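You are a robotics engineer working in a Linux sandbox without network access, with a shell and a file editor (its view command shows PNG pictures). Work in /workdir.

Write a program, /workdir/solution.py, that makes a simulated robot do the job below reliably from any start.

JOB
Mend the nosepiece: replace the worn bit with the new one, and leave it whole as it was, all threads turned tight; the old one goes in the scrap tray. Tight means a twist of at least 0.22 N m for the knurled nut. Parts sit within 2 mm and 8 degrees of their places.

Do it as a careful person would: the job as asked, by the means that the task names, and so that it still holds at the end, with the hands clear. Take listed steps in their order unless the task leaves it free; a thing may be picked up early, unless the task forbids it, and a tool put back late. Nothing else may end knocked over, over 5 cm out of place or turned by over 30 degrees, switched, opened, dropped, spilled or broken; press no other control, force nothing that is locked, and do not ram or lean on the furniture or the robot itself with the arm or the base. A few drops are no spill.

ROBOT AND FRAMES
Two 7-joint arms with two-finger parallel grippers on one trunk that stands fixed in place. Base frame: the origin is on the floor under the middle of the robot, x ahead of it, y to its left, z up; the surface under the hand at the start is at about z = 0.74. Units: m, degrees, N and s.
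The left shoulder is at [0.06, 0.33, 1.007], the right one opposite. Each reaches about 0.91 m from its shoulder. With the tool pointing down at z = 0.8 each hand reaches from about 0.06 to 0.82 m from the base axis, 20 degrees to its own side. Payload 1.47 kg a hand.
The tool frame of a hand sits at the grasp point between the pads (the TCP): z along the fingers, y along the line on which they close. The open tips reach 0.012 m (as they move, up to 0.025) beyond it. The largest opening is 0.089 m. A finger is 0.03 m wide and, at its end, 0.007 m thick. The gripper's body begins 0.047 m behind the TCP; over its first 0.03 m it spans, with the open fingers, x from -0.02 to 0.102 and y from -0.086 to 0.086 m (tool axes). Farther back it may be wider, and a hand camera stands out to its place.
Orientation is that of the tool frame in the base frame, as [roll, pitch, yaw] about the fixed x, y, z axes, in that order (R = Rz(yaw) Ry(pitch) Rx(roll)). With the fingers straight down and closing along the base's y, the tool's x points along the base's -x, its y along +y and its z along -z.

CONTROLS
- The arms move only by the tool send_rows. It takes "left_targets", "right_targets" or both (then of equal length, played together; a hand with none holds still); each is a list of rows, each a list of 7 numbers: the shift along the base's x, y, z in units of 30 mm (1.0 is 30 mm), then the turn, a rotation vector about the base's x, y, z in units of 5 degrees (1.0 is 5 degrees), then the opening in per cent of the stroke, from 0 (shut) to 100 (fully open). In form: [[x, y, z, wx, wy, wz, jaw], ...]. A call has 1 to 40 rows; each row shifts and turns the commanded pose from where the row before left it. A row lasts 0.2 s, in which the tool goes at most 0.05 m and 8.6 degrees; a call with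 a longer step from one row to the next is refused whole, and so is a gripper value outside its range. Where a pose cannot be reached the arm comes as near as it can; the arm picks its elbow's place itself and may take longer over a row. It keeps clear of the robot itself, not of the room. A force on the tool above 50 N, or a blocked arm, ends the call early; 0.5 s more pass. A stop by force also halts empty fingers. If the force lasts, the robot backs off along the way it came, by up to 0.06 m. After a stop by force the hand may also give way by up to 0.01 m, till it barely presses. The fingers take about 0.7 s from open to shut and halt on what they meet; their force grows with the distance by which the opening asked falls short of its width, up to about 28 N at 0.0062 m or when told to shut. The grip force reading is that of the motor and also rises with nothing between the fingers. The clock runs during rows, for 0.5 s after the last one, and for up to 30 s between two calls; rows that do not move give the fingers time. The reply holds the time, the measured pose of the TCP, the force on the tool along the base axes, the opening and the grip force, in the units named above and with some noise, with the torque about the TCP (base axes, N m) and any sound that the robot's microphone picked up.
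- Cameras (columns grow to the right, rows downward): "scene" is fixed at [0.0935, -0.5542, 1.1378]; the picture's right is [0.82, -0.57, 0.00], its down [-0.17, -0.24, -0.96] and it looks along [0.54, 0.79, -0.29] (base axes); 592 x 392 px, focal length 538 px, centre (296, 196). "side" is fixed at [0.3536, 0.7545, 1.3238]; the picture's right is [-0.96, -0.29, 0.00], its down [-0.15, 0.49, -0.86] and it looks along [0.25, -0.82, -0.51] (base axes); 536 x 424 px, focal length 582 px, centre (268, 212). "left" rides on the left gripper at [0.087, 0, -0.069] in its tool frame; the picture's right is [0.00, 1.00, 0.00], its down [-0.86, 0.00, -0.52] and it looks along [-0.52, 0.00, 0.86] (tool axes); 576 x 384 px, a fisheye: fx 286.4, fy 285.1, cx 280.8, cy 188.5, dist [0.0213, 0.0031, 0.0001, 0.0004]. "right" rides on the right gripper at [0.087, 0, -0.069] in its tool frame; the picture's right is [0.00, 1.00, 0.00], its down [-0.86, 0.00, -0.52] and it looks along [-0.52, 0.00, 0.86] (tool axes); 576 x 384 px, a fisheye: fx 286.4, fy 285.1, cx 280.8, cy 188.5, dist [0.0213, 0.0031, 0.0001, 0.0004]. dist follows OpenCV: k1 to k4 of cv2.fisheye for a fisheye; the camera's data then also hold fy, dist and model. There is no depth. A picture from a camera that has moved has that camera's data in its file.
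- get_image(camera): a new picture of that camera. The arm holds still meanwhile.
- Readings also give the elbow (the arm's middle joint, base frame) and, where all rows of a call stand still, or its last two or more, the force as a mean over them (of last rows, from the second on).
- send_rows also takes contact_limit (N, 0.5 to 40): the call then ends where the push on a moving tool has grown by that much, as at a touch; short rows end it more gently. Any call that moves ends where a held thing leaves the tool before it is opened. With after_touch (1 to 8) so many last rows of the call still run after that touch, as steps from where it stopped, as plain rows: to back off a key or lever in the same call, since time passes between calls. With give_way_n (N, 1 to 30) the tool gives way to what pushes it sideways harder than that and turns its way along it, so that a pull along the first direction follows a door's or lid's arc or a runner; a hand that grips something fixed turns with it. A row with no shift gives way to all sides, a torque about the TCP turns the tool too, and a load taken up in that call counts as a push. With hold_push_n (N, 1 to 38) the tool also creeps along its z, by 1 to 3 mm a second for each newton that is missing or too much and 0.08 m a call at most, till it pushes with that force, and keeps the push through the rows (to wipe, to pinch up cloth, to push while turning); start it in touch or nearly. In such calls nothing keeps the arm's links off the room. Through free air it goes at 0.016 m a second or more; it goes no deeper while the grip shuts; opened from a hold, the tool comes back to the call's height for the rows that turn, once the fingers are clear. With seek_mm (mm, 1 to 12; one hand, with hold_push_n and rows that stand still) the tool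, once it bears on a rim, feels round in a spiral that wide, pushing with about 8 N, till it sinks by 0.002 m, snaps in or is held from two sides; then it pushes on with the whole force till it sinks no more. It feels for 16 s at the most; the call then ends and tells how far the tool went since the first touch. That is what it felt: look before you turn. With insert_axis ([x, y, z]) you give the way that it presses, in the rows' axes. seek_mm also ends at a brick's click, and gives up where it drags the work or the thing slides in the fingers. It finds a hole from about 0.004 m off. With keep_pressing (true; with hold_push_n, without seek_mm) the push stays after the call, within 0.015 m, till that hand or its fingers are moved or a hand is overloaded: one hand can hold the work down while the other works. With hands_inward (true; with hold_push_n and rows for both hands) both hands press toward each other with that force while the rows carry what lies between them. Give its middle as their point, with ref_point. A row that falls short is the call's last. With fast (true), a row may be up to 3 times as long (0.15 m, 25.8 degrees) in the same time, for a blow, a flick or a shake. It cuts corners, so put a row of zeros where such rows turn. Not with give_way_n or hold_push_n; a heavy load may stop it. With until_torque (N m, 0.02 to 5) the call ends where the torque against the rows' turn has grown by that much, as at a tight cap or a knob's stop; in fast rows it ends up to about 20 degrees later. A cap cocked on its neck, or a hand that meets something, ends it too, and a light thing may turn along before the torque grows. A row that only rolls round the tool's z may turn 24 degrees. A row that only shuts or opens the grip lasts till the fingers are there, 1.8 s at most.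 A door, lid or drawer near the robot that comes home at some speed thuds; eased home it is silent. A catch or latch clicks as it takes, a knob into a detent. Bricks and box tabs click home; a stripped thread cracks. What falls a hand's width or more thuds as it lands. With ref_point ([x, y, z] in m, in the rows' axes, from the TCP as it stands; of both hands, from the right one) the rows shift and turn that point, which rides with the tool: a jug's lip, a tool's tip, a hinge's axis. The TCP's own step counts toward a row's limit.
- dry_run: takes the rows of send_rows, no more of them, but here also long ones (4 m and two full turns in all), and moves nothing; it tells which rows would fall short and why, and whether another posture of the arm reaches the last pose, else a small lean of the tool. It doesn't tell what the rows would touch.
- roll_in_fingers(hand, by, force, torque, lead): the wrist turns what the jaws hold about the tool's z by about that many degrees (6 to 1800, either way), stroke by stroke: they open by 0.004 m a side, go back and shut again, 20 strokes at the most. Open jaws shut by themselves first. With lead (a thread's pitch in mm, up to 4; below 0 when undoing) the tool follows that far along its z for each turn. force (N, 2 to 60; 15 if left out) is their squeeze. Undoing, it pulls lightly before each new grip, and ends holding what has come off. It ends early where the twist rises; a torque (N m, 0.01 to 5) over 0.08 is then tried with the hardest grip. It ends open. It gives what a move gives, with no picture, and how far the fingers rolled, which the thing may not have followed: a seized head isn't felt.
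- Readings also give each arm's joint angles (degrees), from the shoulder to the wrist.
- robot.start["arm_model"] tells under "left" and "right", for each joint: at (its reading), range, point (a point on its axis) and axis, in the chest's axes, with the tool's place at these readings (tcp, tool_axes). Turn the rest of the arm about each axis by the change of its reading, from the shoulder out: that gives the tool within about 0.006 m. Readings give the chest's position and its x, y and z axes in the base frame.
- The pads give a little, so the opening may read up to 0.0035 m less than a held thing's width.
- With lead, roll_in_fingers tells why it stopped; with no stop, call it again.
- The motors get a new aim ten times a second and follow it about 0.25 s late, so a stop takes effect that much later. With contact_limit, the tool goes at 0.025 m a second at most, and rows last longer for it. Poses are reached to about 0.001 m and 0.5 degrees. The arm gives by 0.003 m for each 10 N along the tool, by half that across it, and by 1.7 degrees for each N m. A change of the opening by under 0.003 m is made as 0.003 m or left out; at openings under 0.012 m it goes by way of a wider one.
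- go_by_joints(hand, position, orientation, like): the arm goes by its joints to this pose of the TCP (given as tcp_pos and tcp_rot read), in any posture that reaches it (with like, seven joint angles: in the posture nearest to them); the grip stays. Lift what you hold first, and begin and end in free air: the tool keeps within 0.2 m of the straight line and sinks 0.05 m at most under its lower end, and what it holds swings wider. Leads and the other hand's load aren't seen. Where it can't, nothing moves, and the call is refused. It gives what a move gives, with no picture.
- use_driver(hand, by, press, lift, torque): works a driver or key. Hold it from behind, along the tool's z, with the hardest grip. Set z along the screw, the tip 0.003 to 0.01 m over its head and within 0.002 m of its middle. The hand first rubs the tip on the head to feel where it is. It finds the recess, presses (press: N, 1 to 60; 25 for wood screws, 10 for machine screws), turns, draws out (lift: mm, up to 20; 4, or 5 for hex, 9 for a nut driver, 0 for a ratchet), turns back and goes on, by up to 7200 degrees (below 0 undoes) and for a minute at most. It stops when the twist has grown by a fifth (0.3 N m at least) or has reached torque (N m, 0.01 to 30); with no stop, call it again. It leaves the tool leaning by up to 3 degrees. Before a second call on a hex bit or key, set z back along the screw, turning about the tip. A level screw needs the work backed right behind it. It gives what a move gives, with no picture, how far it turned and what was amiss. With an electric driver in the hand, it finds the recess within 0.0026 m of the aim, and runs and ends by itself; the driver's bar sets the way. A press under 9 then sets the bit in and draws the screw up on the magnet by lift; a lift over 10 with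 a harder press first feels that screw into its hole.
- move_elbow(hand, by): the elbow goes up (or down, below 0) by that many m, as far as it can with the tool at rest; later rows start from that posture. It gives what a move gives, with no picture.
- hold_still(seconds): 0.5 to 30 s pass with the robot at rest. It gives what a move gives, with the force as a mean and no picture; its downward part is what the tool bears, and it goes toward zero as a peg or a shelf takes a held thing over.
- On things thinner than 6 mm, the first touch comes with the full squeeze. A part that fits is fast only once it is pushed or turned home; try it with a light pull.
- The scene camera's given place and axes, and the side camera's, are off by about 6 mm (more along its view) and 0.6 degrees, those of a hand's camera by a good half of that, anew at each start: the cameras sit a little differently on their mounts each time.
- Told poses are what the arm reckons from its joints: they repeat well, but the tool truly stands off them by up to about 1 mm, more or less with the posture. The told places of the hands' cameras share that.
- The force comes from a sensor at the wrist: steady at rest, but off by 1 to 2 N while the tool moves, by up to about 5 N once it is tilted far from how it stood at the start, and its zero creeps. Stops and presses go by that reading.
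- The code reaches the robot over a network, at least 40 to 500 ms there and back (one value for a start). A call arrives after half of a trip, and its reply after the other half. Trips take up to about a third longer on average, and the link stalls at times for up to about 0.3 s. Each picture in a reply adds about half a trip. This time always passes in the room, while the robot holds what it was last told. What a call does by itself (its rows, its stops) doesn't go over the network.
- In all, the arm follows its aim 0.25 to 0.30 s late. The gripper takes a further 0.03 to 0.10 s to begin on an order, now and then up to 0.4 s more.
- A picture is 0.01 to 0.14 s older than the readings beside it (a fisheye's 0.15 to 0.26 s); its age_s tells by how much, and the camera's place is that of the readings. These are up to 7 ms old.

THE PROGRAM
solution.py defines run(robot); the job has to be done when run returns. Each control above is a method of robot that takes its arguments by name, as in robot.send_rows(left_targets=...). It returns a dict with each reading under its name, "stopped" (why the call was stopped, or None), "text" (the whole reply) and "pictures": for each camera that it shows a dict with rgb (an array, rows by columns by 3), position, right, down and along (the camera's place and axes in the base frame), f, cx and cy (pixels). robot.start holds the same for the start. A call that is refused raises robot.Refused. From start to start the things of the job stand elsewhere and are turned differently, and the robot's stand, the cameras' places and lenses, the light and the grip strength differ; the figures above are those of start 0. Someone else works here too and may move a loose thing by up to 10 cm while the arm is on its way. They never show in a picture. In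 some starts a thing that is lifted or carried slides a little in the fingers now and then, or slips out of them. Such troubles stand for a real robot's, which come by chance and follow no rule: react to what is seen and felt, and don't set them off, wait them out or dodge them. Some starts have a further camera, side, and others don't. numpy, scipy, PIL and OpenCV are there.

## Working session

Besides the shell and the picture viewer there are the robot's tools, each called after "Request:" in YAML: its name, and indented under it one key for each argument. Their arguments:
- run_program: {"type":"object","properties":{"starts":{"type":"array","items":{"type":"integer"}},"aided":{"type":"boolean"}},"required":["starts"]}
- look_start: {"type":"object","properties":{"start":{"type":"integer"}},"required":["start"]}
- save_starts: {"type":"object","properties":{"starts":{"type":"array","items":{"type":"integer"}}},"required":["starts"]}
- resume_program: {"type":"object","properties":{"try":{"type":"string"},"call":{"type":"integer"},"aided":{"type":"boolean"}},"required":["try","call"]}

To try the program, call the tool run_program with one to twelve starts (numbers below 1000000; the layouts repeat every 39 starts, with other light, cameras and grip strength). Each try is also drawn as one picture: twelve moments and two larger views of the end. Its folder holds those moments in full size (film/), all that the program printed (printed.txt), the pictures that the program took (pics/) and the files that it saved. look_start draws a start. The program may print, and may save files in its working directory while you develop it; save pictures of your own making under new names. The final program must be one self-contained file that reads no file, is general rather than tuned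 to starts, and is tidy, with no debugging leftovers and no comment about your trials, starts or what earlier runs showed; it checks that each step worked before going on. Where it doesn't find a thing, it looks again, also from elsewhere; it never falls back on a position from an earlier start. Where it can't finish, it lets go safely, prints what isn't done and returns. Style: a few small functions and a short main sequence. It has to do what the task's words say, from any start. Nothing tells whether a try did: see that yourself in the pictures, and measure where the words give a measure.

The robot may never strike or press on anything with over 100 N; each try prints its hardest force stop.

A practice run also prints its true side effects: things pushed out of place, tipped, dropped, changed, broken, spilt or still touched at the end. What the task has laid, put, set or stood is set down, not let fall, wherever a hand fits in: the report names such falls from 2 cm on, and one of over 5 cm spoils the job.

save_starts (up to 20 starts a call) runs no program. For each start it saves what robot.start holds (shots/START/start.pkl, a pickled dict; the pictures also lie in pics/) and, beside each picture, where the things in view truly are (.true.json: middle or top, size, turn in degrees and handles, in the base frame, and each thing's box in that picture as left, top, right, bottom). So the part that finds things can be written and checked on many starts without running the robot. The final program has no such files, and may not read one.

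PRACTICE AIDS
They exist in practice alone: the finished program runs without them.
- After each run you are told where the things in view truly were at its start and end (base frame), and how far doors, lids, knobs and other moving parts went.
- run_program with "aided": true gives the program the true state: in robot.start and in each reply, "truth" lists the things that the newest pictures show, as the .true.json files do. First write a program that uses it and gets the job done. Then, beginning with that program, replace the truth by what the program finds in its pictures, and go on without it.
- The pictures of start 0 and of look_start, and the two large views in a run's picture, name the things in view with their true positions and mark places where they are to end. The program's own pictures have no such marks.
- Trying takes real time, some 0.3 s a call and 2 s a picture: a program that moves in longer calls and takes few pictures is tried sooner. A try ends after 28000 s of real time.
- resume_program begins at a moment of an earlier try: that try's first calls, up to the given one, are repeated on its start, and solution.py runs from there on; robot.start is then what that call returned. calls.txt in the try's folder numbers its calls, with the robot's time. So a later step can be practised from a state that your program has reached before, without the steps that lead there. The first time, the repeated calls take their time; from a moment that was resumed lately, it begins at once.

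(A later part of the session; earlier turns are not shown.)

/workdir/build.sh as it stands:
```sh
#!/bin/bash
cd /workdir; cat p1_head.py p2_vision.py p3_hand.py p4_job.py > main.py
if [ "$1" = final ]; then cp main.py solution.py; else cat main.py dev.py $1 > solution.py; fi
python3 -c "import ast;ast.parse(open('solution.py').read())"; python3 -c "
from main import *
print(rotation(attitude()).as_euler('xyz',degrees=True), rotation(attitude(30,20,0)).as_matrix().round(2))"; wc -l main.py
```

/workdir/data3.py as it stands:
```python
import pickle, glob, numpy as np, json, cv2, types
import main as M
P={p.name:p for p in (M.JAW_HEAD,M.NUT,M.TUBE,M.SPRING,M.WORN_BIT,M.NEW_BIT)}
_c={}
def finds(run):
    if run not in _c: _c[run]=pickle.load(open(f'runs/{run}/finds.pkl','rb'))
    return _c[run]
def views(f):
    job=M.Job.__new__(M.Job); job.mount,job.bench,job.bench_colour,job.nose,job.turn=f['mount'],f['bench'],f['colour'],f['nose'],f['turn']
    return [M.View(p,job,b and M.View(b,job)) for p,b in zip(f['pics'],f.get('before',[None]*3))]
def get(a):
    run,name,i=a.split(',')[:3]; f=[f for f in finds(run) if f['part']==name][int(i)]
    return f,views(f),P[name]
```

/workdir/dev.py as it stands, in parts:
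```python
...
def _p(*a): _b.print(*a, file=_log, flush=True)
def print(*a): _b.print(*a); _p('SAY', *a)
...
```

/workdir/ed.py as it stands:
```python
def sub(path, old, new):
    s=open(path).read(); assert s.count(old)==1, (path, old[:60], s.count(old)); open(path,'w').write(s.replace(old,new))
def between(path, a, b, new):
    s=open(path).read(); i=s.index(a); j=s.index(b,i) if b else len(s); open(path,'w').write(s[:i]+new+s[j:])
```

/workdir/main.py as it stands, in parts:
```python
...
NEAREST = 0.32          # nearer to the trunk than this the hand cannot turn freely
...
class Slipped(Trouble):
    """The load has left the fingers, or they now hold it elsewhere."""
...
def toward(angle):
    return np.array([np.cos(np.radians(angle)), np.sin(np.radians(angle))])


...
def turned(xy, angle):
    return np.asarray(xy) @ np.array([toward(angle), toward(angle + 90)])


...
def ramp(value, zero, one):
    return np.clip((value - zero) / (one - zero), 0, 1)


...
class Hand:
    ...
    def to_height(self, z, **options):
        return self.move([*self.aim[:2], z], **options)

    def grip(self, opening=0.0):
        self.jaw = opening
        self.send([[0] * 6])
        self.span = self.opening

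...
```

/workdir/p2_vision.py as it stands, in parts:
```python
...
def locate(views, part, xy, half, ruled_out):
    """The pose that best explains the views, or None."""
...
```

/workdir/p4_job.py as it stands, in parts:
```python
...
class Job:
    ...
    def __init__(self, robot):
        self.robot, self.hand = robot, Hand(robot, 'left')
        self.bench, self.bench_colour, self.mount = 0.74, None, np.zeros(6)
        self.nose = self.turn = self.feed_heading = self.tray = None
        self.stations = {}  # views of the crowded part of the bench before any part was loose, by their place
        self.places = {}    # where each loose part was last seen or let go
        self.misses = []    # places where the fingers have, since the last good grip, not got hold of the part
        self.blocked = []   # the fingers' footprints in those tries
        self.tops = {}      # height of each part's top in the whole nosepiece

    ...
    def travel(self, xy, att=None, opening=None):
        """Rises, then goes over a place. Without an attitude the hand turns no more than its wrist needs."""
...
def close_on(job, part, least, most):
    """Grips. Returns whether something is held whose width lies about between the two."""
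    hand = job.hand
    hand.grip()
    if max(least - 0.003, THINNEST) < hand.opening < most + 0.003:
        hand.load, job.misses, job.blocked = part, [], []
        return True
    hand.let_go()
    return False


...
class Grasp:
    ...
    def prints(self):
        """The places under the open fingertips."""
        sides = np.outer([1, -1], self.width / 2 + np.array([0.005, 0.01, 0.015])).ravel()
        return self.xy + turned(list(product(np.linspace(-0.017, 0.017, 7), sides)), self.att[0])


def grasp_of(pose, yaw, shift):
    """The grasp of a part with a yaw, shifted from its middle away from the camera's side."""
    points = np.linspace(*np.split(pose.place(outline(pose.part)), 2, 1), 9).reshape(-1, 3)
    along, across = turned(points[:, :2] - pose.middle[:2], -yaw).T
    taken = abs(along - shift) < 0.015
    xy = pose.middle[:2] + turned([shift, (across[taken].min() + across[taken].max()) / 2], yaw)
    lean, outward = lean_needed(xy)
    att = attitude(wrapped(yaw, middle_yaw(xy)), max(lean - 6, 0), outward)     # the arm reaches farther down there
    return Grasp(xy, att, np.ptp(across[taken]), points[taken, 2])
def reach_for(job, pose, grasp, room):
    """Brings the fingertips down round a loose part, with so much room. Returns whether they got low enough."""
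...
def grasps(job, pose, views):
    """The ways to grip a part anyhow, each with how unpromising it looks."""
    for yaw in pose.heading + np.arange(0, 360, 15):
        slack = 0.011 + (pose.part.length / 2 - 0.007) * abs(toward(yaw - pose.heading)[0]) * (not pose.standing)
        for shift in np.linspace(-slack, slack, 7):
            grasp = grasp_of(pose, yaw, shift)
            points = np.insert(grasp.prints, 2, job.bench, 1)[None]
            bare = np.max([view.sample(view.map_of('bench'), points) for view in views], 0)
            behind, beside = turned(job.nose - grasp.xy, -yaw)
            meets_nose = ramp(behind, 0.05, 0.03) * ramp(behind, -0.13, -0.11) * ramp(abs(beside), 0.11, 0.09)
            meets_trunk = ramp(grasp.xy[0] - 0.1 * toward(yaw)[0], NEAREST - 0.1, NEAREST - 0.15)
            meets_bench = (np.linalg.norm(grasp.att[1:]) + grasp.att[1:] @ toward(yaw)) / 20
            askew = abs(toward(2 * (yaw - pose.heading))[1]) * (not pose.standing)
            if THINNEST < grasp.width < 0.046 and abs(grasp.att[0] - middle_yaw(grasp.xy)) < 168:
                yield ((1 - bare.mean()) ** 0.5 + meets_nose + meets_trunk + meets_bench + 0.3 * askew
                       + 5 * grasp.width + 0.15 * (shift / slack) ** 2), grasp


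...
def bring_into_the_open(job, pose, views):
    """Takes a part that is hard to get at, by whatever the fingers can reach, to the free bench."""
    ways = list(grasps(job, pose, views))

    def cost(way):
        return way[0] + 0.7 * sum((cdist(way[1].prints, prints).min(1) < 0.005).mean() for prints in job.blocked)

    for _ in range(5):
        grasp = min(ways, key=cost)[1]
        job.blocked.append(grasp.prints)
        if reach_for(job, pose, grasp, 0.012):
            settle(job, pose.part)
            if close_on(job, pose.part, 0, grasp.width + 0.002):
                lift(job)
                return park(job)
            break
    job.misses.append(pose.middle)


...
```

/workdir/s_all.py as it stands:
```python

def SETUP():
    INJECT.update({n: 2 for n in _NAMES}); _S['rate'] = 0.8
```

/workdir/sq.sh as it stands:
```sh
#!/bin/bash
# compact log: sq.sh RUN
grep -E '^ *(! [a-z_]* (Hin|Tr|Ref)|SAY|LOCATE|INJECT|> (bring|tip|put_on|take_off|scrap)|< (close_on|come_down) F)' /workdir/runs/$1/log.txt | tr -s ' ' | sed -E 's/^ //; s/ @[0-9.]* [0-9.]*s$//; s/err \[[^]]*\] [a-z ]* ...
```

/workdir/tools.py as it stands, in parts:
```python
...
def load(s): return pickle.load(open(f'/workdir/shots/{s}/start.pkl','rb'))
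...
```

Request:
run_program:
  starts: [83,88,96,117,118,119,120,121,122,123,124,125]
  aided: true

```text
start 83: the program ran to its end; ended at 1106 s after 604 calls; force stops 0; side effects: none; picture: runs/040_start83/film.png
truly, at the start (base frame, m): new bit middle [0.691, -0.021, 0.789], turned -91.0 degrees; guide tube middle [0.683, 0.105, 0.835], turned -90.0 degrees; knurled nut middle [0.683, 0.105, 0.814], turned -90.0 degrees; jaw head middle [0.691, 0.105, 0.872], turned -90.0 degrees; scrap tray top [0.593, -0.095, 0.744], turned -90.0 degrees; scrap tray middle [0.593, -0.095, 0.754], turned -90.0 degrees; kitting board middle [0.691, -0.046, 0.749], turned -91.0 degrees; kitting board middle [0.683, 0.295, 0.748], turned -90.0 degrees
truly, at the end (base frame, m): new bit middle [0.683, 0.105, 0.837], turned -82.0 degrees; guide tube middle [0.683, 0.104, 0.835], turned -92.0 degrees; knurled nut middle [0.683, 0.105, 0.814], turned -118.0 degrees; jaw head middle [0.691, 0.104, 0.872], turned -90.0 degrees; worn bit middle [0.594, -0.091, 0.748], turned 30.0 degrees; scrap tray top [0.593, -0.095, 0.744], turned -90.0 degrees; kitting board middle [0.683, 0.295, 0.748], turned -90.0 degrees; scrap tray middle [0.593, -0.095, 0.754], turned -90.0 degrees; kitting board middle [0.691, -0.046, 0.749], turned -91.0 degrees
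Trying again: the jaw head slipped.
Trying again: the guide tube slipped.
The nut is tightened with 0.36 N m.
Trying again: the jaw head slipped.
Trying again: the jaw head slipped.
The nosepiece is mended and the worn bit lies in the scrap tray.

start 88: the program ran to its end; ended at 1017 s after 512 calls; force stops 0; side effects: nose bit worn was dropped, not set down; picture: runs/040_start88/film.png
truly, at the start (base frame, m): new bit middle [0.72, 0.086, 0.789], turned -68.0 degrees; guide tube middle [0.683, 0.205, 0.835], turned -90.0 degrees; knurled nut middle [0.683, 0.205, 0.814], turned -90.0 degrees; jaw head middle [0.691, 0.205, 0.872], turned -90.0 degrees; scrap tray top [0.593, 0.005, 0.744], turned -90.0 degrees; kitting board middle [0.683, 0.395, 0.748], turned -90.0 degrees; scrap tray middle [0.593, 0.005, 0.754], turned -90.0 degrees
truly, at the end (base frame, m): new bit middle [0.683, 0.205, 0.837], turned -42.0 degrees; guide tube middle [0.683, 0.206, 0.835], turned -59.0 degrees; knurled nut middle [0.683, 0.205, 0.814], turned 55.0 degrees; jaw head middle [0.691, 0.205, 0.871], turned -94.0 degrees; worn bit middle [0.6, 0.001, 0.748], turned 174.0 degrees; scrap tray top [0.593, 0.005, 0.744], turned -90.0 degrees; kitting board middle [0.683, 0.395, 0.748], turned -90.0 degrees; scrap tray middle [0.593, 0.005, 0.754], turned -90.0 degrees; kitting board middle [0.729, 0.063, 0.749], turned -68.0 degrees
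Trying again: the knurled nut slipped.
Trying again: the guide tube slipped.
Trying again: the return spring slipped.
Trying again: the worn bit slipped.
Trying again: the knurled nut slipped.
The nut is tightened with 0.36 N m.
The nosepiece is mended and the worn bit lies in the scrap tray.

start 96: the program ran to its end; ended at 1512 s after 705 calls; force stops 0; side effects: none; picture: runs/040_start96/film.png
truly, at the start (base frame, m): new bit middle [0.746, -0.026, 0.789], turned -94.0 degrees; guide tube middle [0.633, 0.055, 0.835], turned -90.0 degrees; knurled nut middle [0.633, 0.055, 0.814], turned -90.0 degrees; jaw head middle [0.641, 0.055, 0.872], turned -90.0 degrees; scrap tray top [0.543, -0.145, 0.744], turned -90.0 degrees; scrap tray middle [0.543, -0.145, 0.754], turned -90.0 degrees; kitting board middle [0.633, 0.245, 0.748], turned -90.0 degrees; kitting board middle [0.744, -0.051, 0.749], turned -94.0 degrees
truly, at the end (base frame, m): new bit middle [0.633, 0.055, 0.837], turned -90.0 degrees; guide tube middle [0.633, 0.055, 0.835], turned -13.0 degrees; knurled nut middle [0.633, 0.055, 0.814], turned -118.0 degrees; jaw head middle [0.641, 0.055, 0.872], turned -89.0 degrees; worn bit middle [0.541, -0.142, 0.748], turned 30.0 degrees; scrap tray top [0.543, -0.145, 0.744], turned -90.0 degrees; kitting board middle [0.633, 0.245, 0.748], turned -90.0 degrees
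Trying again: the guide tube slipped.
Trying again: the return spring slipped.
Trying again: the guide tube slipped.
Trying again: the knurled nut slipped.
The nut is tightened with 0.38 N m.
Trying again: the jaw head slipped.
Trying again: the jaw head slipped.
The nosepiece is mended and the worn bit lies in the scrap tray.

start 117: the program ran to its end; ended at 1108 s after 569 calls; force stops 0; side effects: none; picture: runs/040_start117/film.png
truly, at the start (base frame, m): new bit middle [0.672, -0.038, 0.789], turned -97.0 degrees; guide tube middle [0.633, 0.105, 0.835], turned -90.0 degrees; knurled nut middle [0.633, 0.105, 0.814], turned -90.0 degrees; jaw head middle [0.641, 0.105, 0.872], turned -90.0 degrees; scrap tray top [0.543, -0.095, 0.744], turned -90.0 degrees; scrap tray middle [0.543, -0.095, 0.754], turned -90.0 degrees; kitting board middle [0.669, -0.063, 0.749], turned -97.0 degrees
truly, at the end (base frame, m): new bit middle [0.633, 0.105, 0.837], turned -87.0 degrees; guide tube middle [0.633, 0.105, 0.835], turned -81.0 degrees; knurled nut middle [0.633, 0.105, 0.814], turned 38.0 degrees; jaw head middle [0.641, 0.105, 0.871], turned -92.0 degrees; worn bit middle [0.542, -0.095, 0.748], turned 30.0 degrees; scrap tray top [0.543, -0.095, 0.744], turned -90.0 degrees; kitting board middle [0.633, 0.295, 0.748], turned -90.0 degrees; leaflet middle [0.841, 0.182, 0.873], turned -85.0 degrees; scrap tray middle [0.543, -0.095, 0.754], turned -90.0 degrees; kitting board middle [0.67, -0.063, 0.749], turned -97.0 degrees
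Trying again: the guide tube slipped.
Trying again: the return spring slipped.
Trying again: the worn bit slipped.
Trying again: the return spring slipped.
Trying again: the return spring slipped.
The nut is tightened with 0.38 N m.
The nosepiece is mended and the worn bit lies in the scrap tray.

start 118: the program ran to its end; ended at 1366 s after 710 calls; force stops 0; side effects: nose bit worn was dropped, not set down; picture: runs/040_start118/film.png
truly, at the start (base frame, m): new bit middle [0.671, -0.155, 0.789], turned -91.0 degrees; guide tube middle [0.633, 0.005, 0.835], turned -90.0 degrees; knurled nut middle [0.633, 0.005, 0.814], turned -90.0 degrees; jaw head middle [0.641, 0.005, 0.872], turned -90.0 degrees; scrap tray top [0.543, -0.195, 0.744], turned -90.0 degrees; scrap tray middle [0.543, -0.195, 0.754], turned -90.0 degrees; kitting board middle [0.633, 0.195, 0.748], turned -90.0 degrees
truly, at the end (base frame, m): new bit middle [0.633, 0.005, 0.837], turned -82.0 degrees; guide tube middle [0.633, 0.005, 0.835], turned -94.0 degrees; knurled nut middle [0.633, 0.005, 0.814], turned -61.0 degrees; jaw head middle [0.641, 0.005, 0.871], turned -92.0 degrees; worn bit middle [0.569, -0.178, 0.748], turned -173.0 degrees; scrap tray top [0.541, -0.195, 0.744], turned -91.0 degrees; kitting board middle [0.633, 0.195, 0.748], turned -90.0 degrees
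Trying again: the worn bit slipped.
Trying again: the worn bit slipped.
Trying again: the return spring slipped.
Trying again: the guide tube slipped.
Trying again: the knurled nut slipped.
The nut is tightened with 0.36 N m.
Trying again: the jaw head slipped.
The nosepiece is mended and the worn bit lies in the scrap tray.

start 119: the program ran to its end; ended at 5417 s after 3502 calls; force stops 0; side effects: none; picture: runs/040_start119/film.png
truly, at the start (base frame, m): new bit middle [0.667, 0.014, 0.789], turned -97.0 degrees; guide tube middle [0.633, 0.155, 0.835], turned -90.0 degrees; knurled nut middle [0.633, 0.155, 0.814], turned -90.0 degrees; jaw head middle [0.641, 0.155, 0.872], turned -90.0 degrees; scrap tray top [0.543, -0.045, 0.744], turned -90.0 degrees; scrap tray middle [0.543, -0.045, 0.754], turned -90.0 degrees; kitting board middle [0.664, -0.011, 0.749], turned -97.0 degrees
truly, at the end (base frame, m): new bit middle [0.72, 0.159, 0.744], turned -6.0 degrees; return spring middle [0.504, 0.115, 0.751], turned -90.0 degrees; guide tube middle [0.504, 0.32, 0.767], turned -89.0 degrees; knurled nut middle [0.504, 0.18, 0.749], turned 96.0 degrees; jaw head middle [0.5, 0.25, 0.749], turned 45.0 degrees; worn bit middle [0.542, -0.043, 0.748], turned 30.0 degrees; scrap tray top [0.543, -0.045, 0.744], turned -90.0 degrees; kitting board middle [0.633, 0.345, 0.748], turned -90.0 degrees; scrap tray middle [0.543, -0.045, 0.754], turned -90.0 degrees; kitting board middle [0.664, -0.011, 0.749], turned -97.0 degrees; leaflet middle [0.827, 0.108, 0.873], turned -89.0 degrees
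Trying again: the jaw head slipped.
Trying again: the knurled nut slipped.
Trying again: the guide tube slipped.
Trying again: the return spring slipped.
Trying again: the new bit slipped.
Stopped: the new bit could not be picked up. Not done: put on the new bit; put on the return spring; put on the guide tube; put on the knurled nut; tighten the nut; put on the jaw head.

start 120: the program ran to its end; ended at 1453 s after 786 calls; force stops 0; side effects: none; picture: runs/040_start120/film.png
truly, at the start (base frame, m): new bit middle [0.757, 0.037, 0.789], turned -80.0 degrees; guide tube middle [0.633, 0.055, 0.835], turned -90.0 degrees; knurled nut middle [0.633, 0.055, 0.814], turned -90.0 degrees; jaw head middle [0.641, 0.055, 0.872], turned -90.0 degrees; scrap tray top [0.543, -0.145, 0.744], turned -90.0 degrees; kitting board middle [0.633, 0.245, 0.748], turned -90.0 degrees; scrap tray middle [0.543, -0.145, 0.754], turned -90.0 degrees
truly, at the end (base frame, m): new bit middle [0.633, 0.055, 0.837], turned -83.0 degrees; guide tube middle [0.633, 0.055, 0.835], turned -102.0 degrees; knurled nut middle [0.633, 0.055, 0.814], turned 50.0 degrees; jaw head middle [0.641, 0.055, 0.871], turned -92.0 degrees; worn bit middle [0.544, -0.149, 0.748], turned -151.0 degrees; scrap tray top [0.543, -0.145, 0.744], turned -90.0 degrees; kitting board middle [0.633, 0.245, 0.748], turned -90.0 degrees; kitting board middle [0.761, 0.013, 0.749], turned -80.0 degrees
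Trying again: the worn bit slipped.
Trying again: the worn bit slipped.
Trying again: the guide tube slipped.
The nut is tightened with 0.43 N m.
Trying again: the jaw head slipped.
Trying again: the jaw head slipped.
Trying again: the jaw head slipped.
The nosepiece is mended and the worn bit lies in the scrap tray.

start 121: the program ran to its end; ended at 1869 s after 993 calls; force stops 0; side effects: nose jaws was dropped, not set down; nose guide was dropped, not set down; picture: runs/040_start121/film.png
truly, at the start (base frame, m): new bit middle [0.666, -0.096, 0.789], turned -66.0 degrees; guide tube middle [0.633, 0.055, 0.835], turned -90.0 degrees; knurled nut middle [0.633, 0.055, 0.814], turned -90.0 degrees; jaw head middle [0.641, 0.055, 0.872], turned -90.0 degrees; scrap tray top [0.543, -0.145, 0.744], turned -90.0 degrees; scrap tray middle [0.543, -0.145, 0.754], turned -90.0 degrees; kitting board middle [0.676, -0.119, 0.749], turned -66.0 degrees
truly, at the end (base frame, m): new bit middle [0.633, 0.055, 0.837], turned -104.0 degrees; guide tube middle [0.633, 0.055, 0.835], turned 17.0 degrees; knurled nut middle [0.633, 0.055, 0.814], turned -115.0 degrees; jaw head middle [0.641, 0.055, 0.871], turned -91.0 degrees; worn bit middle [0.544, -0.149, 0.748], turned 121.0 degrees; scrap tray top [0.543, -0.145, 0.744], turned -90.0 degrees; kitting board middle [0.633, 0.245, 0.748], turned -90.0 degrees
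Trying again: the jaw head slipped.
Trying again: the guide tube slipped.
Trying again: the worn bit slipped.
Trying again: the worn bit slipped.
Trying again: the new bit slipped.
Trying again: the return spring slipped.
Trying again: the return spring slipped.
Trying again: the guide tube slipped.
Trying again: the knurled nut slipped.
The nut is tightened with 0.38 N m.
The nosepiece is mended and the worn bit lies in the scrap tray.

start 122: the program ran to its end; ended at 1661 s after 867 calls; force stops 0; side effects: nose jaws was dropped, not set down; nose guide was dropped, not set down; picture: runs/040_start122/film.png
truly, at the start (base frame, m): new bit middle [0.691, -0.021, 0.789], turned -91.0 degrees; guide tube middle [0.683, 0.105, 0.835], turned -90.0 degrees; knurled nut middle [0.683, 0.105, 0.814], turned -90.0 degrees; jaw head middle [0.691, 0.105, 0.872], turned -90.0 degrees; scrap tray top [0.593, -0.095, 0.744], turned -90.0 degrees; kitting board middle [0.683, 0.295, 0.748], turned -90.0 degrees
truly, at the end (base frame, m): new bit middle [0.683, 0.105, 0.837], turned -111.0 degrees; guide tube middle [0.683, 0.105, 0.835], turned -45.0 degrees; knurled nut middle [0.683, 0.105, 0.814], turned -117.0 degrees; jaw head middle [0.691, 0.105, 0.872], turned -90.0 degrees; worn bit middle [0.597, -0.1, 0.748], turned 27.0 degrees; scrap tray top [0.593, -0.095, 0.744], turned -90.0 degrees; kitting board middle [0.683, 0.295, 0.748], turned -90.0 degrees; scrap tray middle [0.593, -0.095, 0.754], turned -90.0 degrees; kitting board middle [0.691, -0.046, 0.749], turned -91.0 degrees
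Trying again: the jaw head slipped.
Trying again: the worn bit slipped.
Trying again: the worn bit slipped.
Trying again: the new bit slipped.
Trying again: the return spring slipped.
Trying again: the guide tube slipped.
Trying again: the guide tube slipped.
The nut is tightened with 0.38 N m.
Trying again: the jaw head slipped.
The nosepiece is mended and the worn bit lies in the scrap tray.

start 123: the program ran to its end; ended at 1411 s after 707 calls; force stops 0; side effects: nose jaws was dropped, not set down; nose nut was dropped, not set down; picture: runs/040_start123/film.png
truly, at the start (base frame, m): new bit middle [0.646, 0.041, 0.789], turned -80.0 degrees; guide tube middle [0.633, 0.155, 0.835], turned -90.0 degrees; knurled nut middle [0.633, 0.155, 0.814], turned -90.0 degrees; jaw head middle [0.641, 0.155, 0.872], turned -90.0 degrees; scrap tray top [0.543, -0.045, 0.744], turned -90.0 degrees; scrap tray middle [0.543, -0.045, 0.754], turned -90.0 degrees; kitting board middle [0.633, 0.345, 0.748], turned -90.0 degrees; kitting board middle [0.651, 0.016, 0.749], turned -80.0 degrees
truly, at the end (base frame, m): new bit middle [0.633, 0.155, 0.837], turned -71.0 degrees; guide tube middle [0.633, 0.155, 0.835], turned 106.0 degrees; knurled nut middle [0.633, 0.155, 0.814], turned -118.0 degrees; jaw head middle [0.641, 0.155, 0.871], turned -90.0 degrees; worn bit middle [0.542, -0.042, 0.748], turned 30.0 degrees; scrap tray top [0.543, -0.045, 0.744], turned -90.0 degrees; kitting board middle [0.633, 0.345, 0.748], turned -90.0 degrees; scrap tray middle [0.543, -0.045, 0.754], turned -90.0 degrees; kitting board middle [0.651, 0.016, 0.749], turned -80.0 degrees
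Trying again: the guide tube slipped.
Trying again: the return spring slipped.
Trying again: the guide tube slipped.
Trying again: the knurled nut slipped.
The nut is tightened with 0.39 N m.
Trying again: the jaw head slipped.
Trying again: the jaw head slipped.
The nosepiece is mended and the worn bit lies in the scrap tray.

start 124: the program ran to its end; ended at 1808 s after 799 calls; force stops 0; side effects: nose jaws was dropped, not set down; nose guide was dropped, not set down; picture: runs/040_start124/film.png
truly, at the start (base frame, m): new bit middle [0.658, -0.058, 0.789], turned -93.0 degrees; guide tube middle [0.633, 0.105, 0.835], turned -90.0 degrees; knurled nut middle [0.633, 0.105, 0.814], turned -90.0 degrees; jaw head middle [0.641, 0.105, 0.872], turned -90.0 degrees; scrap tray top [0.543, -0.095, 0.744], turned -90.0 degrees; scrap tray middle [0.543, -0.095, 0.754], turned -90.0 degrees; kitting board middle [0.656, -0.083, 0.749], turned -93.0 degrees
truly, at the end (base frame, m): new bit middle [0.633, 0.105, 0.837], turned -81.0 degrees; guide tube middle [0.633, 0.105, 0.835], turned -73.0 degrees; knurled nut middle [0.633, 0.105, 0.814], turned -122.0 degrees; jaw head middle [0.641, 0.105, 0.872], turned -90.0 degrees; worn bit middle [0.546, -0.099, 0.748], turned 30.0 degrees; scrap tray top [0.543, -0.095, 0.744], turned -90.0 degrees; kitting board middle [0.633, 0.295, 0.748], turned -90.0 degrees; scrap tray middle [0.543, -0.095, 0.754], turned -90.0 degrees; leaflet middle [0.865, 0.214, 0.873], turned -93.0 degrees; kitting board middle [0.657, -0.082, 0.749], turned -94.0 degrees
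Trying again: the jaw head slipped.
Trying again: the guide tube slipped.
Trying again: the worn bit slipped.
Trying again: the worn bit slipped.
Trying again: the return spring slipped.
Trying again: the return spring slipped.
Trying again: the guide tube slipped.
The nut is tightened with 0.38 N m.
Trying again: the jaw head slipped.
The nosepiece is mended and the worn bit lies in the scrap tray.

start 125: the program ran to its end; ended at 1469 s after 745 calls; force stops 0; side effects: nose jaws was dropped, not set down; nose guide was dropped, not set down; picture: runs/040_start125/film.png
truly, at the start (base frame, m): new bit middle [0.648, -0.123, 0.789], turned -80.0 degrees; guide tube middle [0.633, 0.005, 0.835], turned -90.0 degrees; knurled nut middle [0.633, 0.005, 0.814], turned -90.0 degrees; jaw head middle [0.641, 0.005, 0.872], turned -90.0 degrees; scrap tray top [0.543, -0.195, 0.744], turned -90.0 degrees; scrap tray middle [0.543, -0.195, 0.754], turned -90.0 degrees
truly, at the end (base frame, m): new bit middle [0.633, 0.005, 0.837], turned 82.0 degrees; guide tube middle [0.633, 0.005, 0.835], turned -94.0 degrees; knurled nut middle [0.633, 0.005, 0.814], turned -127.0 degrees; jaw head middle [0.641, 0.005, 0.872], turned -93.0 degrees; worn bit middle [0.541, -0.193, 0.748], turned 32.0 degrees; scrap tray top [0.543, -0.195, 0.744], turned -90.0 degrees; kitting board middle [0.633, 0.195, 0.748], turned -90.0 degrees
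Trying again: the jaw head slipped.
Trying again: the worn bit slipped.
Trying again: the new bit slipped.
Trying again: the new bit slipped.
Trying again: the return spring slipped.
Trying again: the return spring slipped.
Trying again: the guide tube slipped.
The nut is tightened with 0.38 N m.
Trying again: the jaw head slipped.
The nosepiece is mended and the worn bit lies in the scrap tray.
```

```bash
cd /workdir; ./sq.sh 040_start119 | grep -v " None " | sed -n 10,50p; n=$(grep -n "INJECT new bit" runs/040_start119/log.txt | head -1 | cut -d: -f1); awk -v n=$n 'NR>n' runs/040_start119/log.txt | grep -E "come_down|close_on|contact_limit|Hindered" | head -40 | cut -c1-220
```

```text
10	> take_off return spring
11	INJECT return spring 6 8 [-0.13 -0.04 0.845]
12	return spring slipped.
13	> scrap_worn_bit
14	L worn bit 0.04 S m 0.61 [ 0.5421 -0.0429 0.7499] [119. 93. 0.] T[0.542, -0.043, 0.748] y30.0 t93
15	> put_on new bit
16	L new bit 0.04 - m 0.59 [0.6664 0.0137 0.7869] [20. 0. 0.] T[0.667, 0.014, 0.789] y-97.0 t0
17	L new bit 0.04 - m 0.57 [0.667 0.0143 0.785 ] [20. 0. 0.] T[0.667, 0.014, 0.789] y-97.0 t0
18	INJECT new bit 6 8 [ 0.002 -0.033 0.959]
19	new bit slipped.
21	L new bit 0.2 - m 0.64 [0.7204 0.1574 0.7439] [87. 92. 0.] T[0.72, 0.159, 0.744] y-6.0 t93
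22	L new bit 0.04 - m 0.64 [0.72 0.1593 0.7446] [86. 93. 0.] T[0.72, 0.159, 0.744] y-6.0 t93
23	> bring_into_the_open new bit 
24	< come_down False 
25	< come_down False 
26	< come_down False 
27	< come_down False 
28	< come_down False 
29	L new bit 0.04 - m 0.63 [0.7206 0.1596 0.7454] [86. 93. 0.] T[0.72, 0.159, 0.744] y-6.0 t93
30	> bring_into_the_open new bit 
31	< come_down False 
32	< come_down False 
33	< come_down False 
34	< come_down False 
35	< come_down False 
36	L new bit 0.04 - m 0.63 [0.7203 0.1588 0.7454] [87. 92. 0.] T[0.72, 0.159, 0.744] y-6.0 t93
37	> bring_into_the_open new bit 
38	< come_down False 
39	< come_down False 
40	< come_down False 
41	< come_down False 
42	< come_down False 
43	L new bit 0.04 - m 0.62 [0.7204 0.1594 0.7458] [86. 94. 0.] T[0.72, 0.159, 0.744] y-6.0 t93
44	> bring_into_the_open new bit 
45	< come_down False 
46	< come_down False 
47	< come_down False 
48	< come_down False 
49	< come_down False 
50	L new bit 0.04 - m 0.62 [0.7204 0.1591 0.7454] [86. 93. 0.] T[0.72, 0.159, 0.744] y-6.0 t93
51	> bring_into_the_open new bit 
     #266 537.5 22r contact_limit=2.5 [0.6333, 0.1551, 0.8935] [ 0.3 -0.1  0.1] F [0.4, -0.1, 0.0] Tz 0.0 op 0.0 22.4 J 19 28 -3 
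         > come_down [0.7054 0.1315 0.7644] [191.2756   0.      -0.    ] 0.04372580659718804 0.008301387274344206
           #289 577.0 40r contact_limit=3 [0.7051, 0.131, 0.8109] [191.2   0.2   0. ] F [0.3, -0.1, 0.2] Tz 0.0 op 0.044 0.1 J 32 53 -25 ["stopped in row 40 (left hand): the force on the tool changed by as much as was as
         < come_down False 
         > come_down [0.7223 0.1894 0.7644] [251.2756   0.      -0.    ] 0.02201755782745683 0.005732257268954542
           #294 593.0 40r contact_limit=3 [0.7218, 0.1887, 0.8029] [251.5  -0.1  -0.3] F [0.2, -0.1, 0.0] Tz 0.01 op 0.022 0.1 J 30 56 -32 ["stopped in row 40 (left hand): the force on the tool changed by as much as was 
         < come_down False 
         > come_down [0.7192 0.1431 0.7644] [131.2756   0.      -0.    ] 0.042696907091664044 0.009001051089228383
           #299 610.6 40r contact_limit=3 [0.7182, 0.1425, 0.8094] [131.1  -0.1  -0.1] F [-0.7, -0.1, -0.3] Tz -0.01 op 0.0428 0.1 J 24 54 -14 ["stopped in row 40 (left hand): the force on the tool changed by as much as 
         < come_down False 
         > come_down [0.709  0.1884 0.7644] [161.2756   0.      -0.    ] 0.04418559276297215 0.006717010895592732
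           #304 625.5 40r contact_limit=3 [0.7095, 0.1887, 0.8147] [161.4   0.4  -0. ] F [-0.7, -0.4, 0.3] Tz -0.04 op 0.0432 0.0 J 24 49 -18 ["stopped in row 38 (left hand): the force on the tool changed by as much as w
         < come_down False 
         > come_down [0.707  0.1224 0.7644] [206.2756   0.      -0.    ] 0.031217368856667226 0.01031814727125707
           #309 640.9 40r contact_limit=3 [0.7068, 0.1218, 0.8046] [206.3   0.1   0.2] F [0.0, 0.0, 1.1] Tz 0.0 op 0.0312 0.0 J 31 55 -23 
           #310 642.3 11r contact_limit=3 [0.7071, 0.1222, 0.8033] [206.4   0.4  -0. ] F [-0.1, -0.4, 0.3] Tz 0.0 op 0.0312 0.0 J 31 54 -23 ["stopped in row 3 (left hand): the force on the tool changed by as much as was 
         < come_down False 
         > come_down [0.7218 0.176  0.7644] [221.435   0.     -0.   ] 0.04411252978196267 0.009082854573258633
           #324 673.7 40r contact_limit=3 [0.7216, 0.1754, 0.8135] [221.6   0.    0. ] F [-0.5, -0.1, 0.2] Tz 0.02 op 0.0436 0.0 J 28 54 -25 ["stopped in row 40 (left hand): the force on the tool changed by as much as wa
         < come_down False 
         > come_down [0.7216 0.1151 0.7644] [101.435   0.     -0.   ] 0.023271817107737132 0.011799324428465704
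           #329 691.8 40r contact_limit=3 [0.7224, 0.1144, 0.8008] [101.4   0.9  -0.1] F [0.6, 0.0, 0.3] Tz -0.01 op 0.0228 0.1 J 22 57 -7 ["stopped in row 40 (left hand): the force on the tool changed by as much as was 
         < come_down False 
         > come_down [0.7211 0.159  0.7644] [221.435   0.     -0.   ] 0.04605440850073754 0.010874049526222947
           #334 709.0 40r contact_limit=3 [0.7204, 0.1593, 0.8109] [221.4  -0.1  -0.1] F [-0.5, -0.2, 0.3] Tz 0.01 op 0.0456 0.1 J 28 55 -24 ["stopped in row 39 (left hand): the force on the tool changed by as much as wa
         < come_down False 
         > come_down [0.7255 0.2042 0.7644] [251.435   0.     -0.   ] 0.01788212834591523 0.009063569619010777
           #339 724.4 40r contact_limit=3 [0.7259, 0.2044, 0.8063] [251.4   0.1  -0.1] F [-0.9, -0.3, 0.2] Tz -0.02 op 0.0176 0.0 J 27 55 -28 ["stopped in row 40 (left hand): the force on the tool changed by as much as w
         < come_down False 
         > come_down [0.72   0.1591 0.7644] [131.435   0.     -0.   ] 0.04605440850073754 0.010874049526222947
           #344 741.9 40r contact_limit=3 [0.719, 0.1596, 0.8119] [131.5   0.1  -0. ] F [-0.1, -0.4, 0.1] Tz -0.01 op 0.0456 0.0 J 20 52 -10 ["stopped in row 39 (left hand): the force on the tool changed by as much as wa
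         < come_down False 
         > come_down [0.7286 0.1205 0.7644] [146.6498   0.      -0.    ] 0.0312153049146744 0.012193083410365953
           #358 770.4 40r contact_limit=3 [0.7284, 0.1198, 0.8249] [146.5   1.5  -0.4] F [-0.8, -0.2, 0.3] Tz -0.05 op 0.0316 0.1 J 22 56 -10 ["stopped in row 37 (left hand): the force on the tool changed by as much as w
         < come_down False 
         > come_down [0.7091 0.1878 0.7644] [161.6498   0.      -0.    ] 0.04419315674239643 0.009852241613931719
           #363 784.8 40r contact_limit=3 [0.709, 0.1875, 0.8155] [161.5  -0.2   0.2] F [0.0, 0.0, -0.3] Tz -0.03 op 0.0444 0.1 J 19 48 -11 ["stopped in row 39 (left hand): the force on the tool changed by as much as was
         < come_down False 
         > come_down [0.7075 0.1218 0.7644] [206.6498   0.      -0.    ] 0.031215304914674395 0.012193083410365953
           #368 800.3 40r contact_limit=3 [0.7078, 0.1225, 0.8057] [206.9   0.1  -0. ] F [0.2, -0.4, 0.0] Tz -0.01 op 0.0316 0.1 J 26 53 -15 ["stopped in row 40 (left hand): the force on the tool changed by as much as wa
```

```bash
cd /workdir; ls runs/040_start119/film; python3 - <<'E'
from PIL import Image
import glob
fs=sorted(glob.glob('runs/040_start119/film/*'))
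print(Image.open(fs[8]).size)
E
cat shots/0/*scene.true.json 2>/dev/null | python3 -c "
import json,sys
for t in json.load(sys.stdin): print({k:v for k,v in t.items() if k!='box'})" ; ls shots shots/* | head -20
```

```text
00_0s.png
01_95s.png
02_196s.png
03_505s.png
04_876s.png
05_1362s.png
06_1862s.png
07_2545s.png
08_3132s.png
09_3856s.png
10_4499s.png
11_5417s.png
(640, 400)
shots:
0
1
10
11
12
13
14
15
16
17
18
19
2
3
4
5
6
7
8Traceback (most recent call last):
  File "<string>", line 3, in <module>
    for t in json.load(sys.stdin): print({k:v for k,v in t.items() if k!='box'})
             ~~~~~~~~~^^^^^^^^^^^
    return loads(fp.read(),
        cls=cls, object_hook=object_hook,
        parse_float=parse_float, parse_int=parse_int,
        parse_constant=parse_constant, object_pairs_hook=object_pairs_hook, **kw)
    return _default_decoder.decode(s)
           ~~~~~~~~~~~~~~~~~~~~~~~^^^
    obj, end = self.raw_decode(s, idx=_w(s, 0).end())
               ~~~~~~~~~~~~~~~^^^^^^^^^^^^^^^^^^^^^^^
    raise JSONDecodeError("Expecting value", s, err.value) from None
json.decoder.JSONDecodeError: Expecting value: line 1 column 1 (char 0)
```

View /workdir/runs/040_start119/film.png

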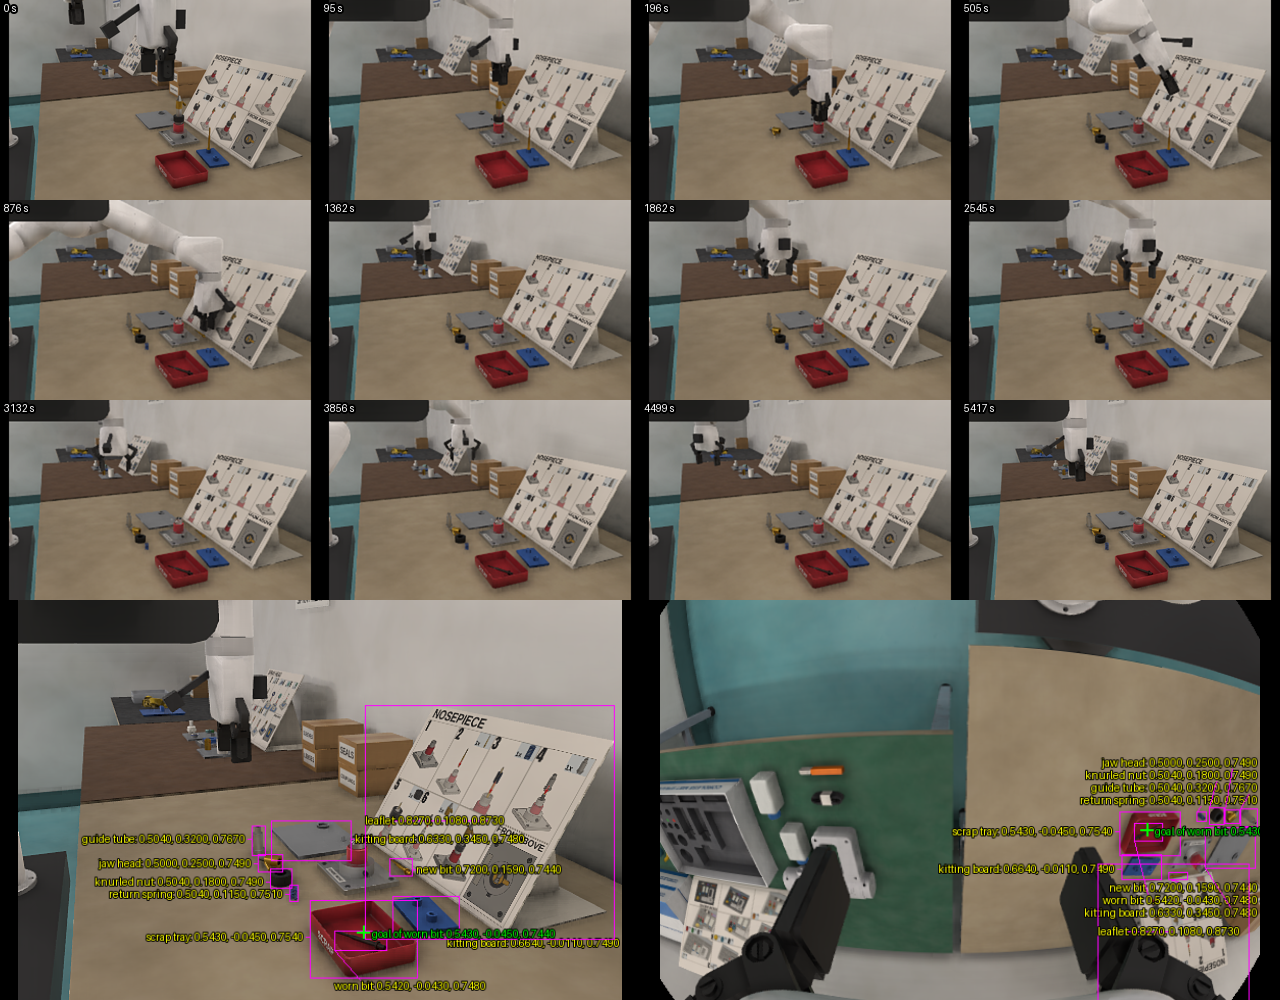

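```bash
cd /workdir; python3 - <<'E'
from ed import *
sub('p4_job.py','''        return self.xy + turned(list(product(np.linspace(-0.017, 0.017, 7), sides)), self.att[0])
''','''        return self.xy + turned(list(product(np.linspace(-0.017, 0.017, 7), sides)), self.att[0])

    @property
    def body(self):
        """The places under the gripper's body and the camera that stands out from it."""
        return self.xy + turned([[0, 0.06], [0, 0.03], [0, -0.03], [0, -0.06], [-0.045, 0], [-0.09, 0]], self.att[0])

    def likeness(self, other):
        alike = max(toward(self.att[0] - other.att[0])[0], 0) ** 2
        return 0.7 * (cdist(self.prints, other.prints).min(1) < 0.005).mean() + 0.1 * alike
''')
between('p4_job.py',"            behind, beside = turned(job.nose - grasp.xy, -yaw)","            meets_bench =","""            meets_nose = ramp(cdist(grasp.body, [job.nose]).min(), 0.075, 0.035)
            meets_leaflet = ramp(grasp.body[:, 0].max() - job.nose[0], 0.12, 0.2)
            meets_trunk = ramp(grasp.body[:, 0].min(), NEAREST - 0.09, NEAREST - 0.14)
""")
sub('p4_job.py',"""                yield ((1 - bare.mean()) ** 0.5 + meets_nose + meets_trunk + meets_bench + 0.3 * askew
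                       + 5 * grasp.width + 0.15 * (shift / slack) ** 2), grasp""","""                yield ((1 - bare.mean()) ** 0.5 + meets_nose + meets_leaflet + meets_trunk + meets_bench
                       + 0.3 * askew + 5 * grasp.width + 0.15 * (shift / slack) ** 2), grasp""")
between('p4_job.py',"""
    def cost(way):""","""        if reach_for(job, pose, grasp, 0.012):""","""    for _ in range(5):
        _, grasp = min(ways, key=lambda way: way[0] + sum(map(way[1].likeness, job.tried)))
        job.tried.append(grasp)
""")
s=open('p4_job.py').read().replace('job.blocked','job.tried').replace("self.blocked = []   # the fingers' footprints in those tries","self.tried = []     # the grasps that were tried there"); open('p4_job.py','w').write(s)
E
grep -n "blocked\|tried" p4_job.py; ./build.sh s_all.py >/dev/null; cat > t21.py <<'E'
from data3 import *
import sys
f,vs,part=get(sys.argv[1]); job=vs[0].job
c=f['truth'][part.name]['centre']
pose=M.locate(vs,part,c,0.04,lambda p:False); print(pose.values.round(3),pose.match)
ways=list(M.grasps(job,pose,vs)); tried=[]
for _ in range(8):
    c,g=min(ways,key=lambda w:w[0]+sum(map(w[1].likeness,tried))); tried.append(g)
    print(round(c,2),(g.xy-job.nose).round(3),g.att.round(),round(g.width,3))
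E
python3 t21.py "040_start119,new bit,5"; python3 t21.py "039_start88,worn bit,2"; grep -n "bring_into" runs/040_start119/log.txt | head -1; sed -n "$(grep -n "bring_into" runs/040_start119/log.txt | head -1 | cut -d: -f1),+2p" runs/040_start119/log.txt | cut -c1-100; grep -n "joints\|^27[0-9]" runs/040_start119/calls.txt | sed -n 1,25p | cut -c1-100
```

```text
13:        self.tried = []     # the grasps that were tried there
237:        hand.load, job.misses, job.tried = part, [], []
315:    leeway += min(0.0005 * len(job.tried), 0.004)
353:        _, grasp = min(ways, key=lambda way: way[0] + sum(map(way[1].likeness, job.tried)))
354:        job.tried.append(grasp)
[ 0.72   0.16   0.745 86.438 94.5    0.   ] 0.63204616
1.34 [0.091 0.035] [236.   0.  -0.] 0.017
1.41 [ 0.074 -0.032] [26.  0. -0.] 0.019
1.48 [ 0.091 -0.039] [116.   0.  -0.] 0.014
1.39 [0.092 0.049] [251.   0.  -0.] 0.006
1.59 [0.088 0.004] [41.  0. -0.] 0.034
1.45 [ 0.073 -0.023] [191.   0.  -0.] 0.032
1.49 [ 0.086 -0.012] [311.   0.  -0.] 0.031
1.67 [0.08  0.044] [326.   0.  -0.] 0.016
[7.24000e-01 1.28000e-01 7.49000e-01 3.46721e+02 9.90000e+01 0.00000e+00] 0.41676724
0.89 [ 0.04  -0.079] [152.   0.  -0.] 0.012
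1.02 [ 0.083 -0.09 ] [152.   8.  -3.] 0.006
0.94 [ 0.039 -0.078] [122.   0.  -0.] 0.034
1.17 [ 0.016 -0.065] [107.   0.  -0.] 0.035
1.17 [ 0.084 -0.086] [ 2.  8. -2.] 0.006
1.27 [ 0.009 -0.084] [62.  0. -0.] 0.032
1.46 [ 0.001 -0.08 ] [227.   0.  -0.] 0.019
1.21 [ 0.079 -0.095] [122.   8.  -2.] 0.011
366:       > bring_into_the_open new bit 
       > bring_into_the_open new bit 
         > come_down [0.7054 0.1315 0.7644] [191.2756   0.      -0.    ] 0.04372580659718804 0.00830
           #287 567.0 19r  [0.7057, 0.1307, 0.9593] [191.3   0.   -0.1] F [0.5, -0.1, 0.2] Tz 0.0 op
2:2 6.0 s go_by_joints
71:71 117.0 s go_by_joints
120:120 225.6 s go_by_joints
167:167 329.4 s go_by_joints
191:191 380.9 s go_by_joints
217:217 447.7 s go_by_joints
263:263 529.2 s go_by_joints
270:270 543.2 s send_rows
271:271 543.5 s get_image
272:272 545.7 s send_rows
273:273 546.7 s send_rows
274:274 547.0 s get_image
275:275 549.2 s send_rows
276:276 550.2 s send_rows
277:277 550.5 s get_image
278:278 553.0 s send_rows
279:279 554.1 s send_rows
594:594 1251.4 s go_by_joints
622:622 1293.6 s go_by_joints
641:641 1325.1 s go_by_joints
687:687 1400.6 s go_by_joints
831:831 1637.9 s go_by_joints
850:850 1665.9 s go_by_joints
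959:959 1874.5 s go_by_joints
1014:1014 1944.2 s go_by_joints
```

```bash
cd /workdir; cat s_exp.py; echo ------; cat s_worn.py
```

```text
def _drop_somewhere(job):
    hand, part = job.hand, job.hand.load
    lean, d = 0, 0
    if part is TUBE:
        a = _rng.uniform(0, 360); xy = job.nose + toward(a) * 0.04 * [1, 1.15]; lean = _rng.choice([0, 30, 40, 40]); d = a + _rng.choice([90, -90, 30, -30]); h = 0.016
    else:
        xy = job.nose + [_rng.uniform(-0.07, 0.07), _rng.uniform(-0.2, 0.2) * _rng.choice([1, 0.4])]; h = 0.07; a = bearing(xy - job.nose)
        if distance(xy, job.nose) < 0.04: xy = job.nose + toward(a) * 0.04
    att = attitude(wrapped(a + 180, middle_yaw(xy)), lean, d)
    if lean: xy = xy - toward(d) * 0.035
    job.travel(xy, att)
    hand.to_height(job.bench + part.hold + h, step=0.004, contact_limit=2)
    job.places[part] = hand.pos[:2]; hand.let_go(); job.restore_posture()
    for s in sorted(job.stations, key=lambda s: distance(s, xy))[:2 if part is not TUBE else 1]:
        s = np.array(s); views = job.look_round(s)
        _S['finds'].append(dict(part=part.name, pics=[v.picture for v in views], before=[v.before.picture for v in views], xy=s, half=0.15, truth=dict(_S['truth']), t=_S['t'], mount=job.mount, bench=job.bench, colour=job.bench_colour, nose=job.nose, turn=job.turn))
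def _run(robot):
    global park
    job = Job(robot); survey(job); _park = park
    for part in (JAW_HEAD, NUT, TUBE, SPRING):
        park = _park if part is JAW_HEAD else _drop_somewhere
        take_off(job, part)
    top = feel_top(job, WORN_BIT); att = attitude(0, 45, 0)
    if grip_at(job, WORN_BIT, np.r_[job.nose, top - 0.04] - rotation(att).apply(UP) * 0.016, att):
        lift(job); _drop_somewhere(job)
_run0 = _run
def _run(robot):
    try: _run0(robot)
    except Trouble as e: _p('SAY', e)
------

def SETUP():
    INJECT.update({'worn bit': 1}); _S['rate'] = 50
_inject0 = _inject
def _inject(job, k):
    if job.tray is None or distance(job.hand.pos, job.tray[0]) > 0.03 or np.array(k['left_targets'])[:, 2].sum() > -1: return k
    return _inject0(job, k)
def _run(robot):
    job = Job(robot); survey(job)
    for part in (JAW_HEAD, NUT, TUBE, SPRING): take_off(job, part)
    try: scrap_worn_bit(job)
    except Trouble as e: print(e)
```

```bash
cd /workdir; cat > s_far.py <<'E'

_todo = {'new bit': 1, 'return spring': 1, 'guide tube': 1, 'knurled nut': 1, 'jaw head': 1}
_insert1 = insert
def insert(job, goal):
    hand = job.hand; part = hand.load
    if _todo.get(part.name) and hand.aim[2] > job.bench + 0.2:
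        _todo[part.name] -= 1
        xy = goal[:2] + [_rng.uniform(0.04, 0.08), _rng.uniform(-0.07, 0.07)]
        job.travel(xy, hand.att)
        hand.to_height(job.bench + 0.15, step=0.004, contact_limit=2)
        _p('INJECT', part.name, np.round(hand.pos - [*job.nose, 0], 3))
        hand.grip(hand.opening + 0.012); hand.grip()
        raise Slipped(f'the {part.name} slipped')
    return _insert1(job, goal)
E
./build.sh s_far.py
```

```text
[1.80000000e+02 1.27222187e-14 1.80000000e+02] [[-0.81 -0.47  0.34]
 [-0.5   0.87  0.  ]
 [-0.3  -0.17 -0.94]]
1225 main.py
```

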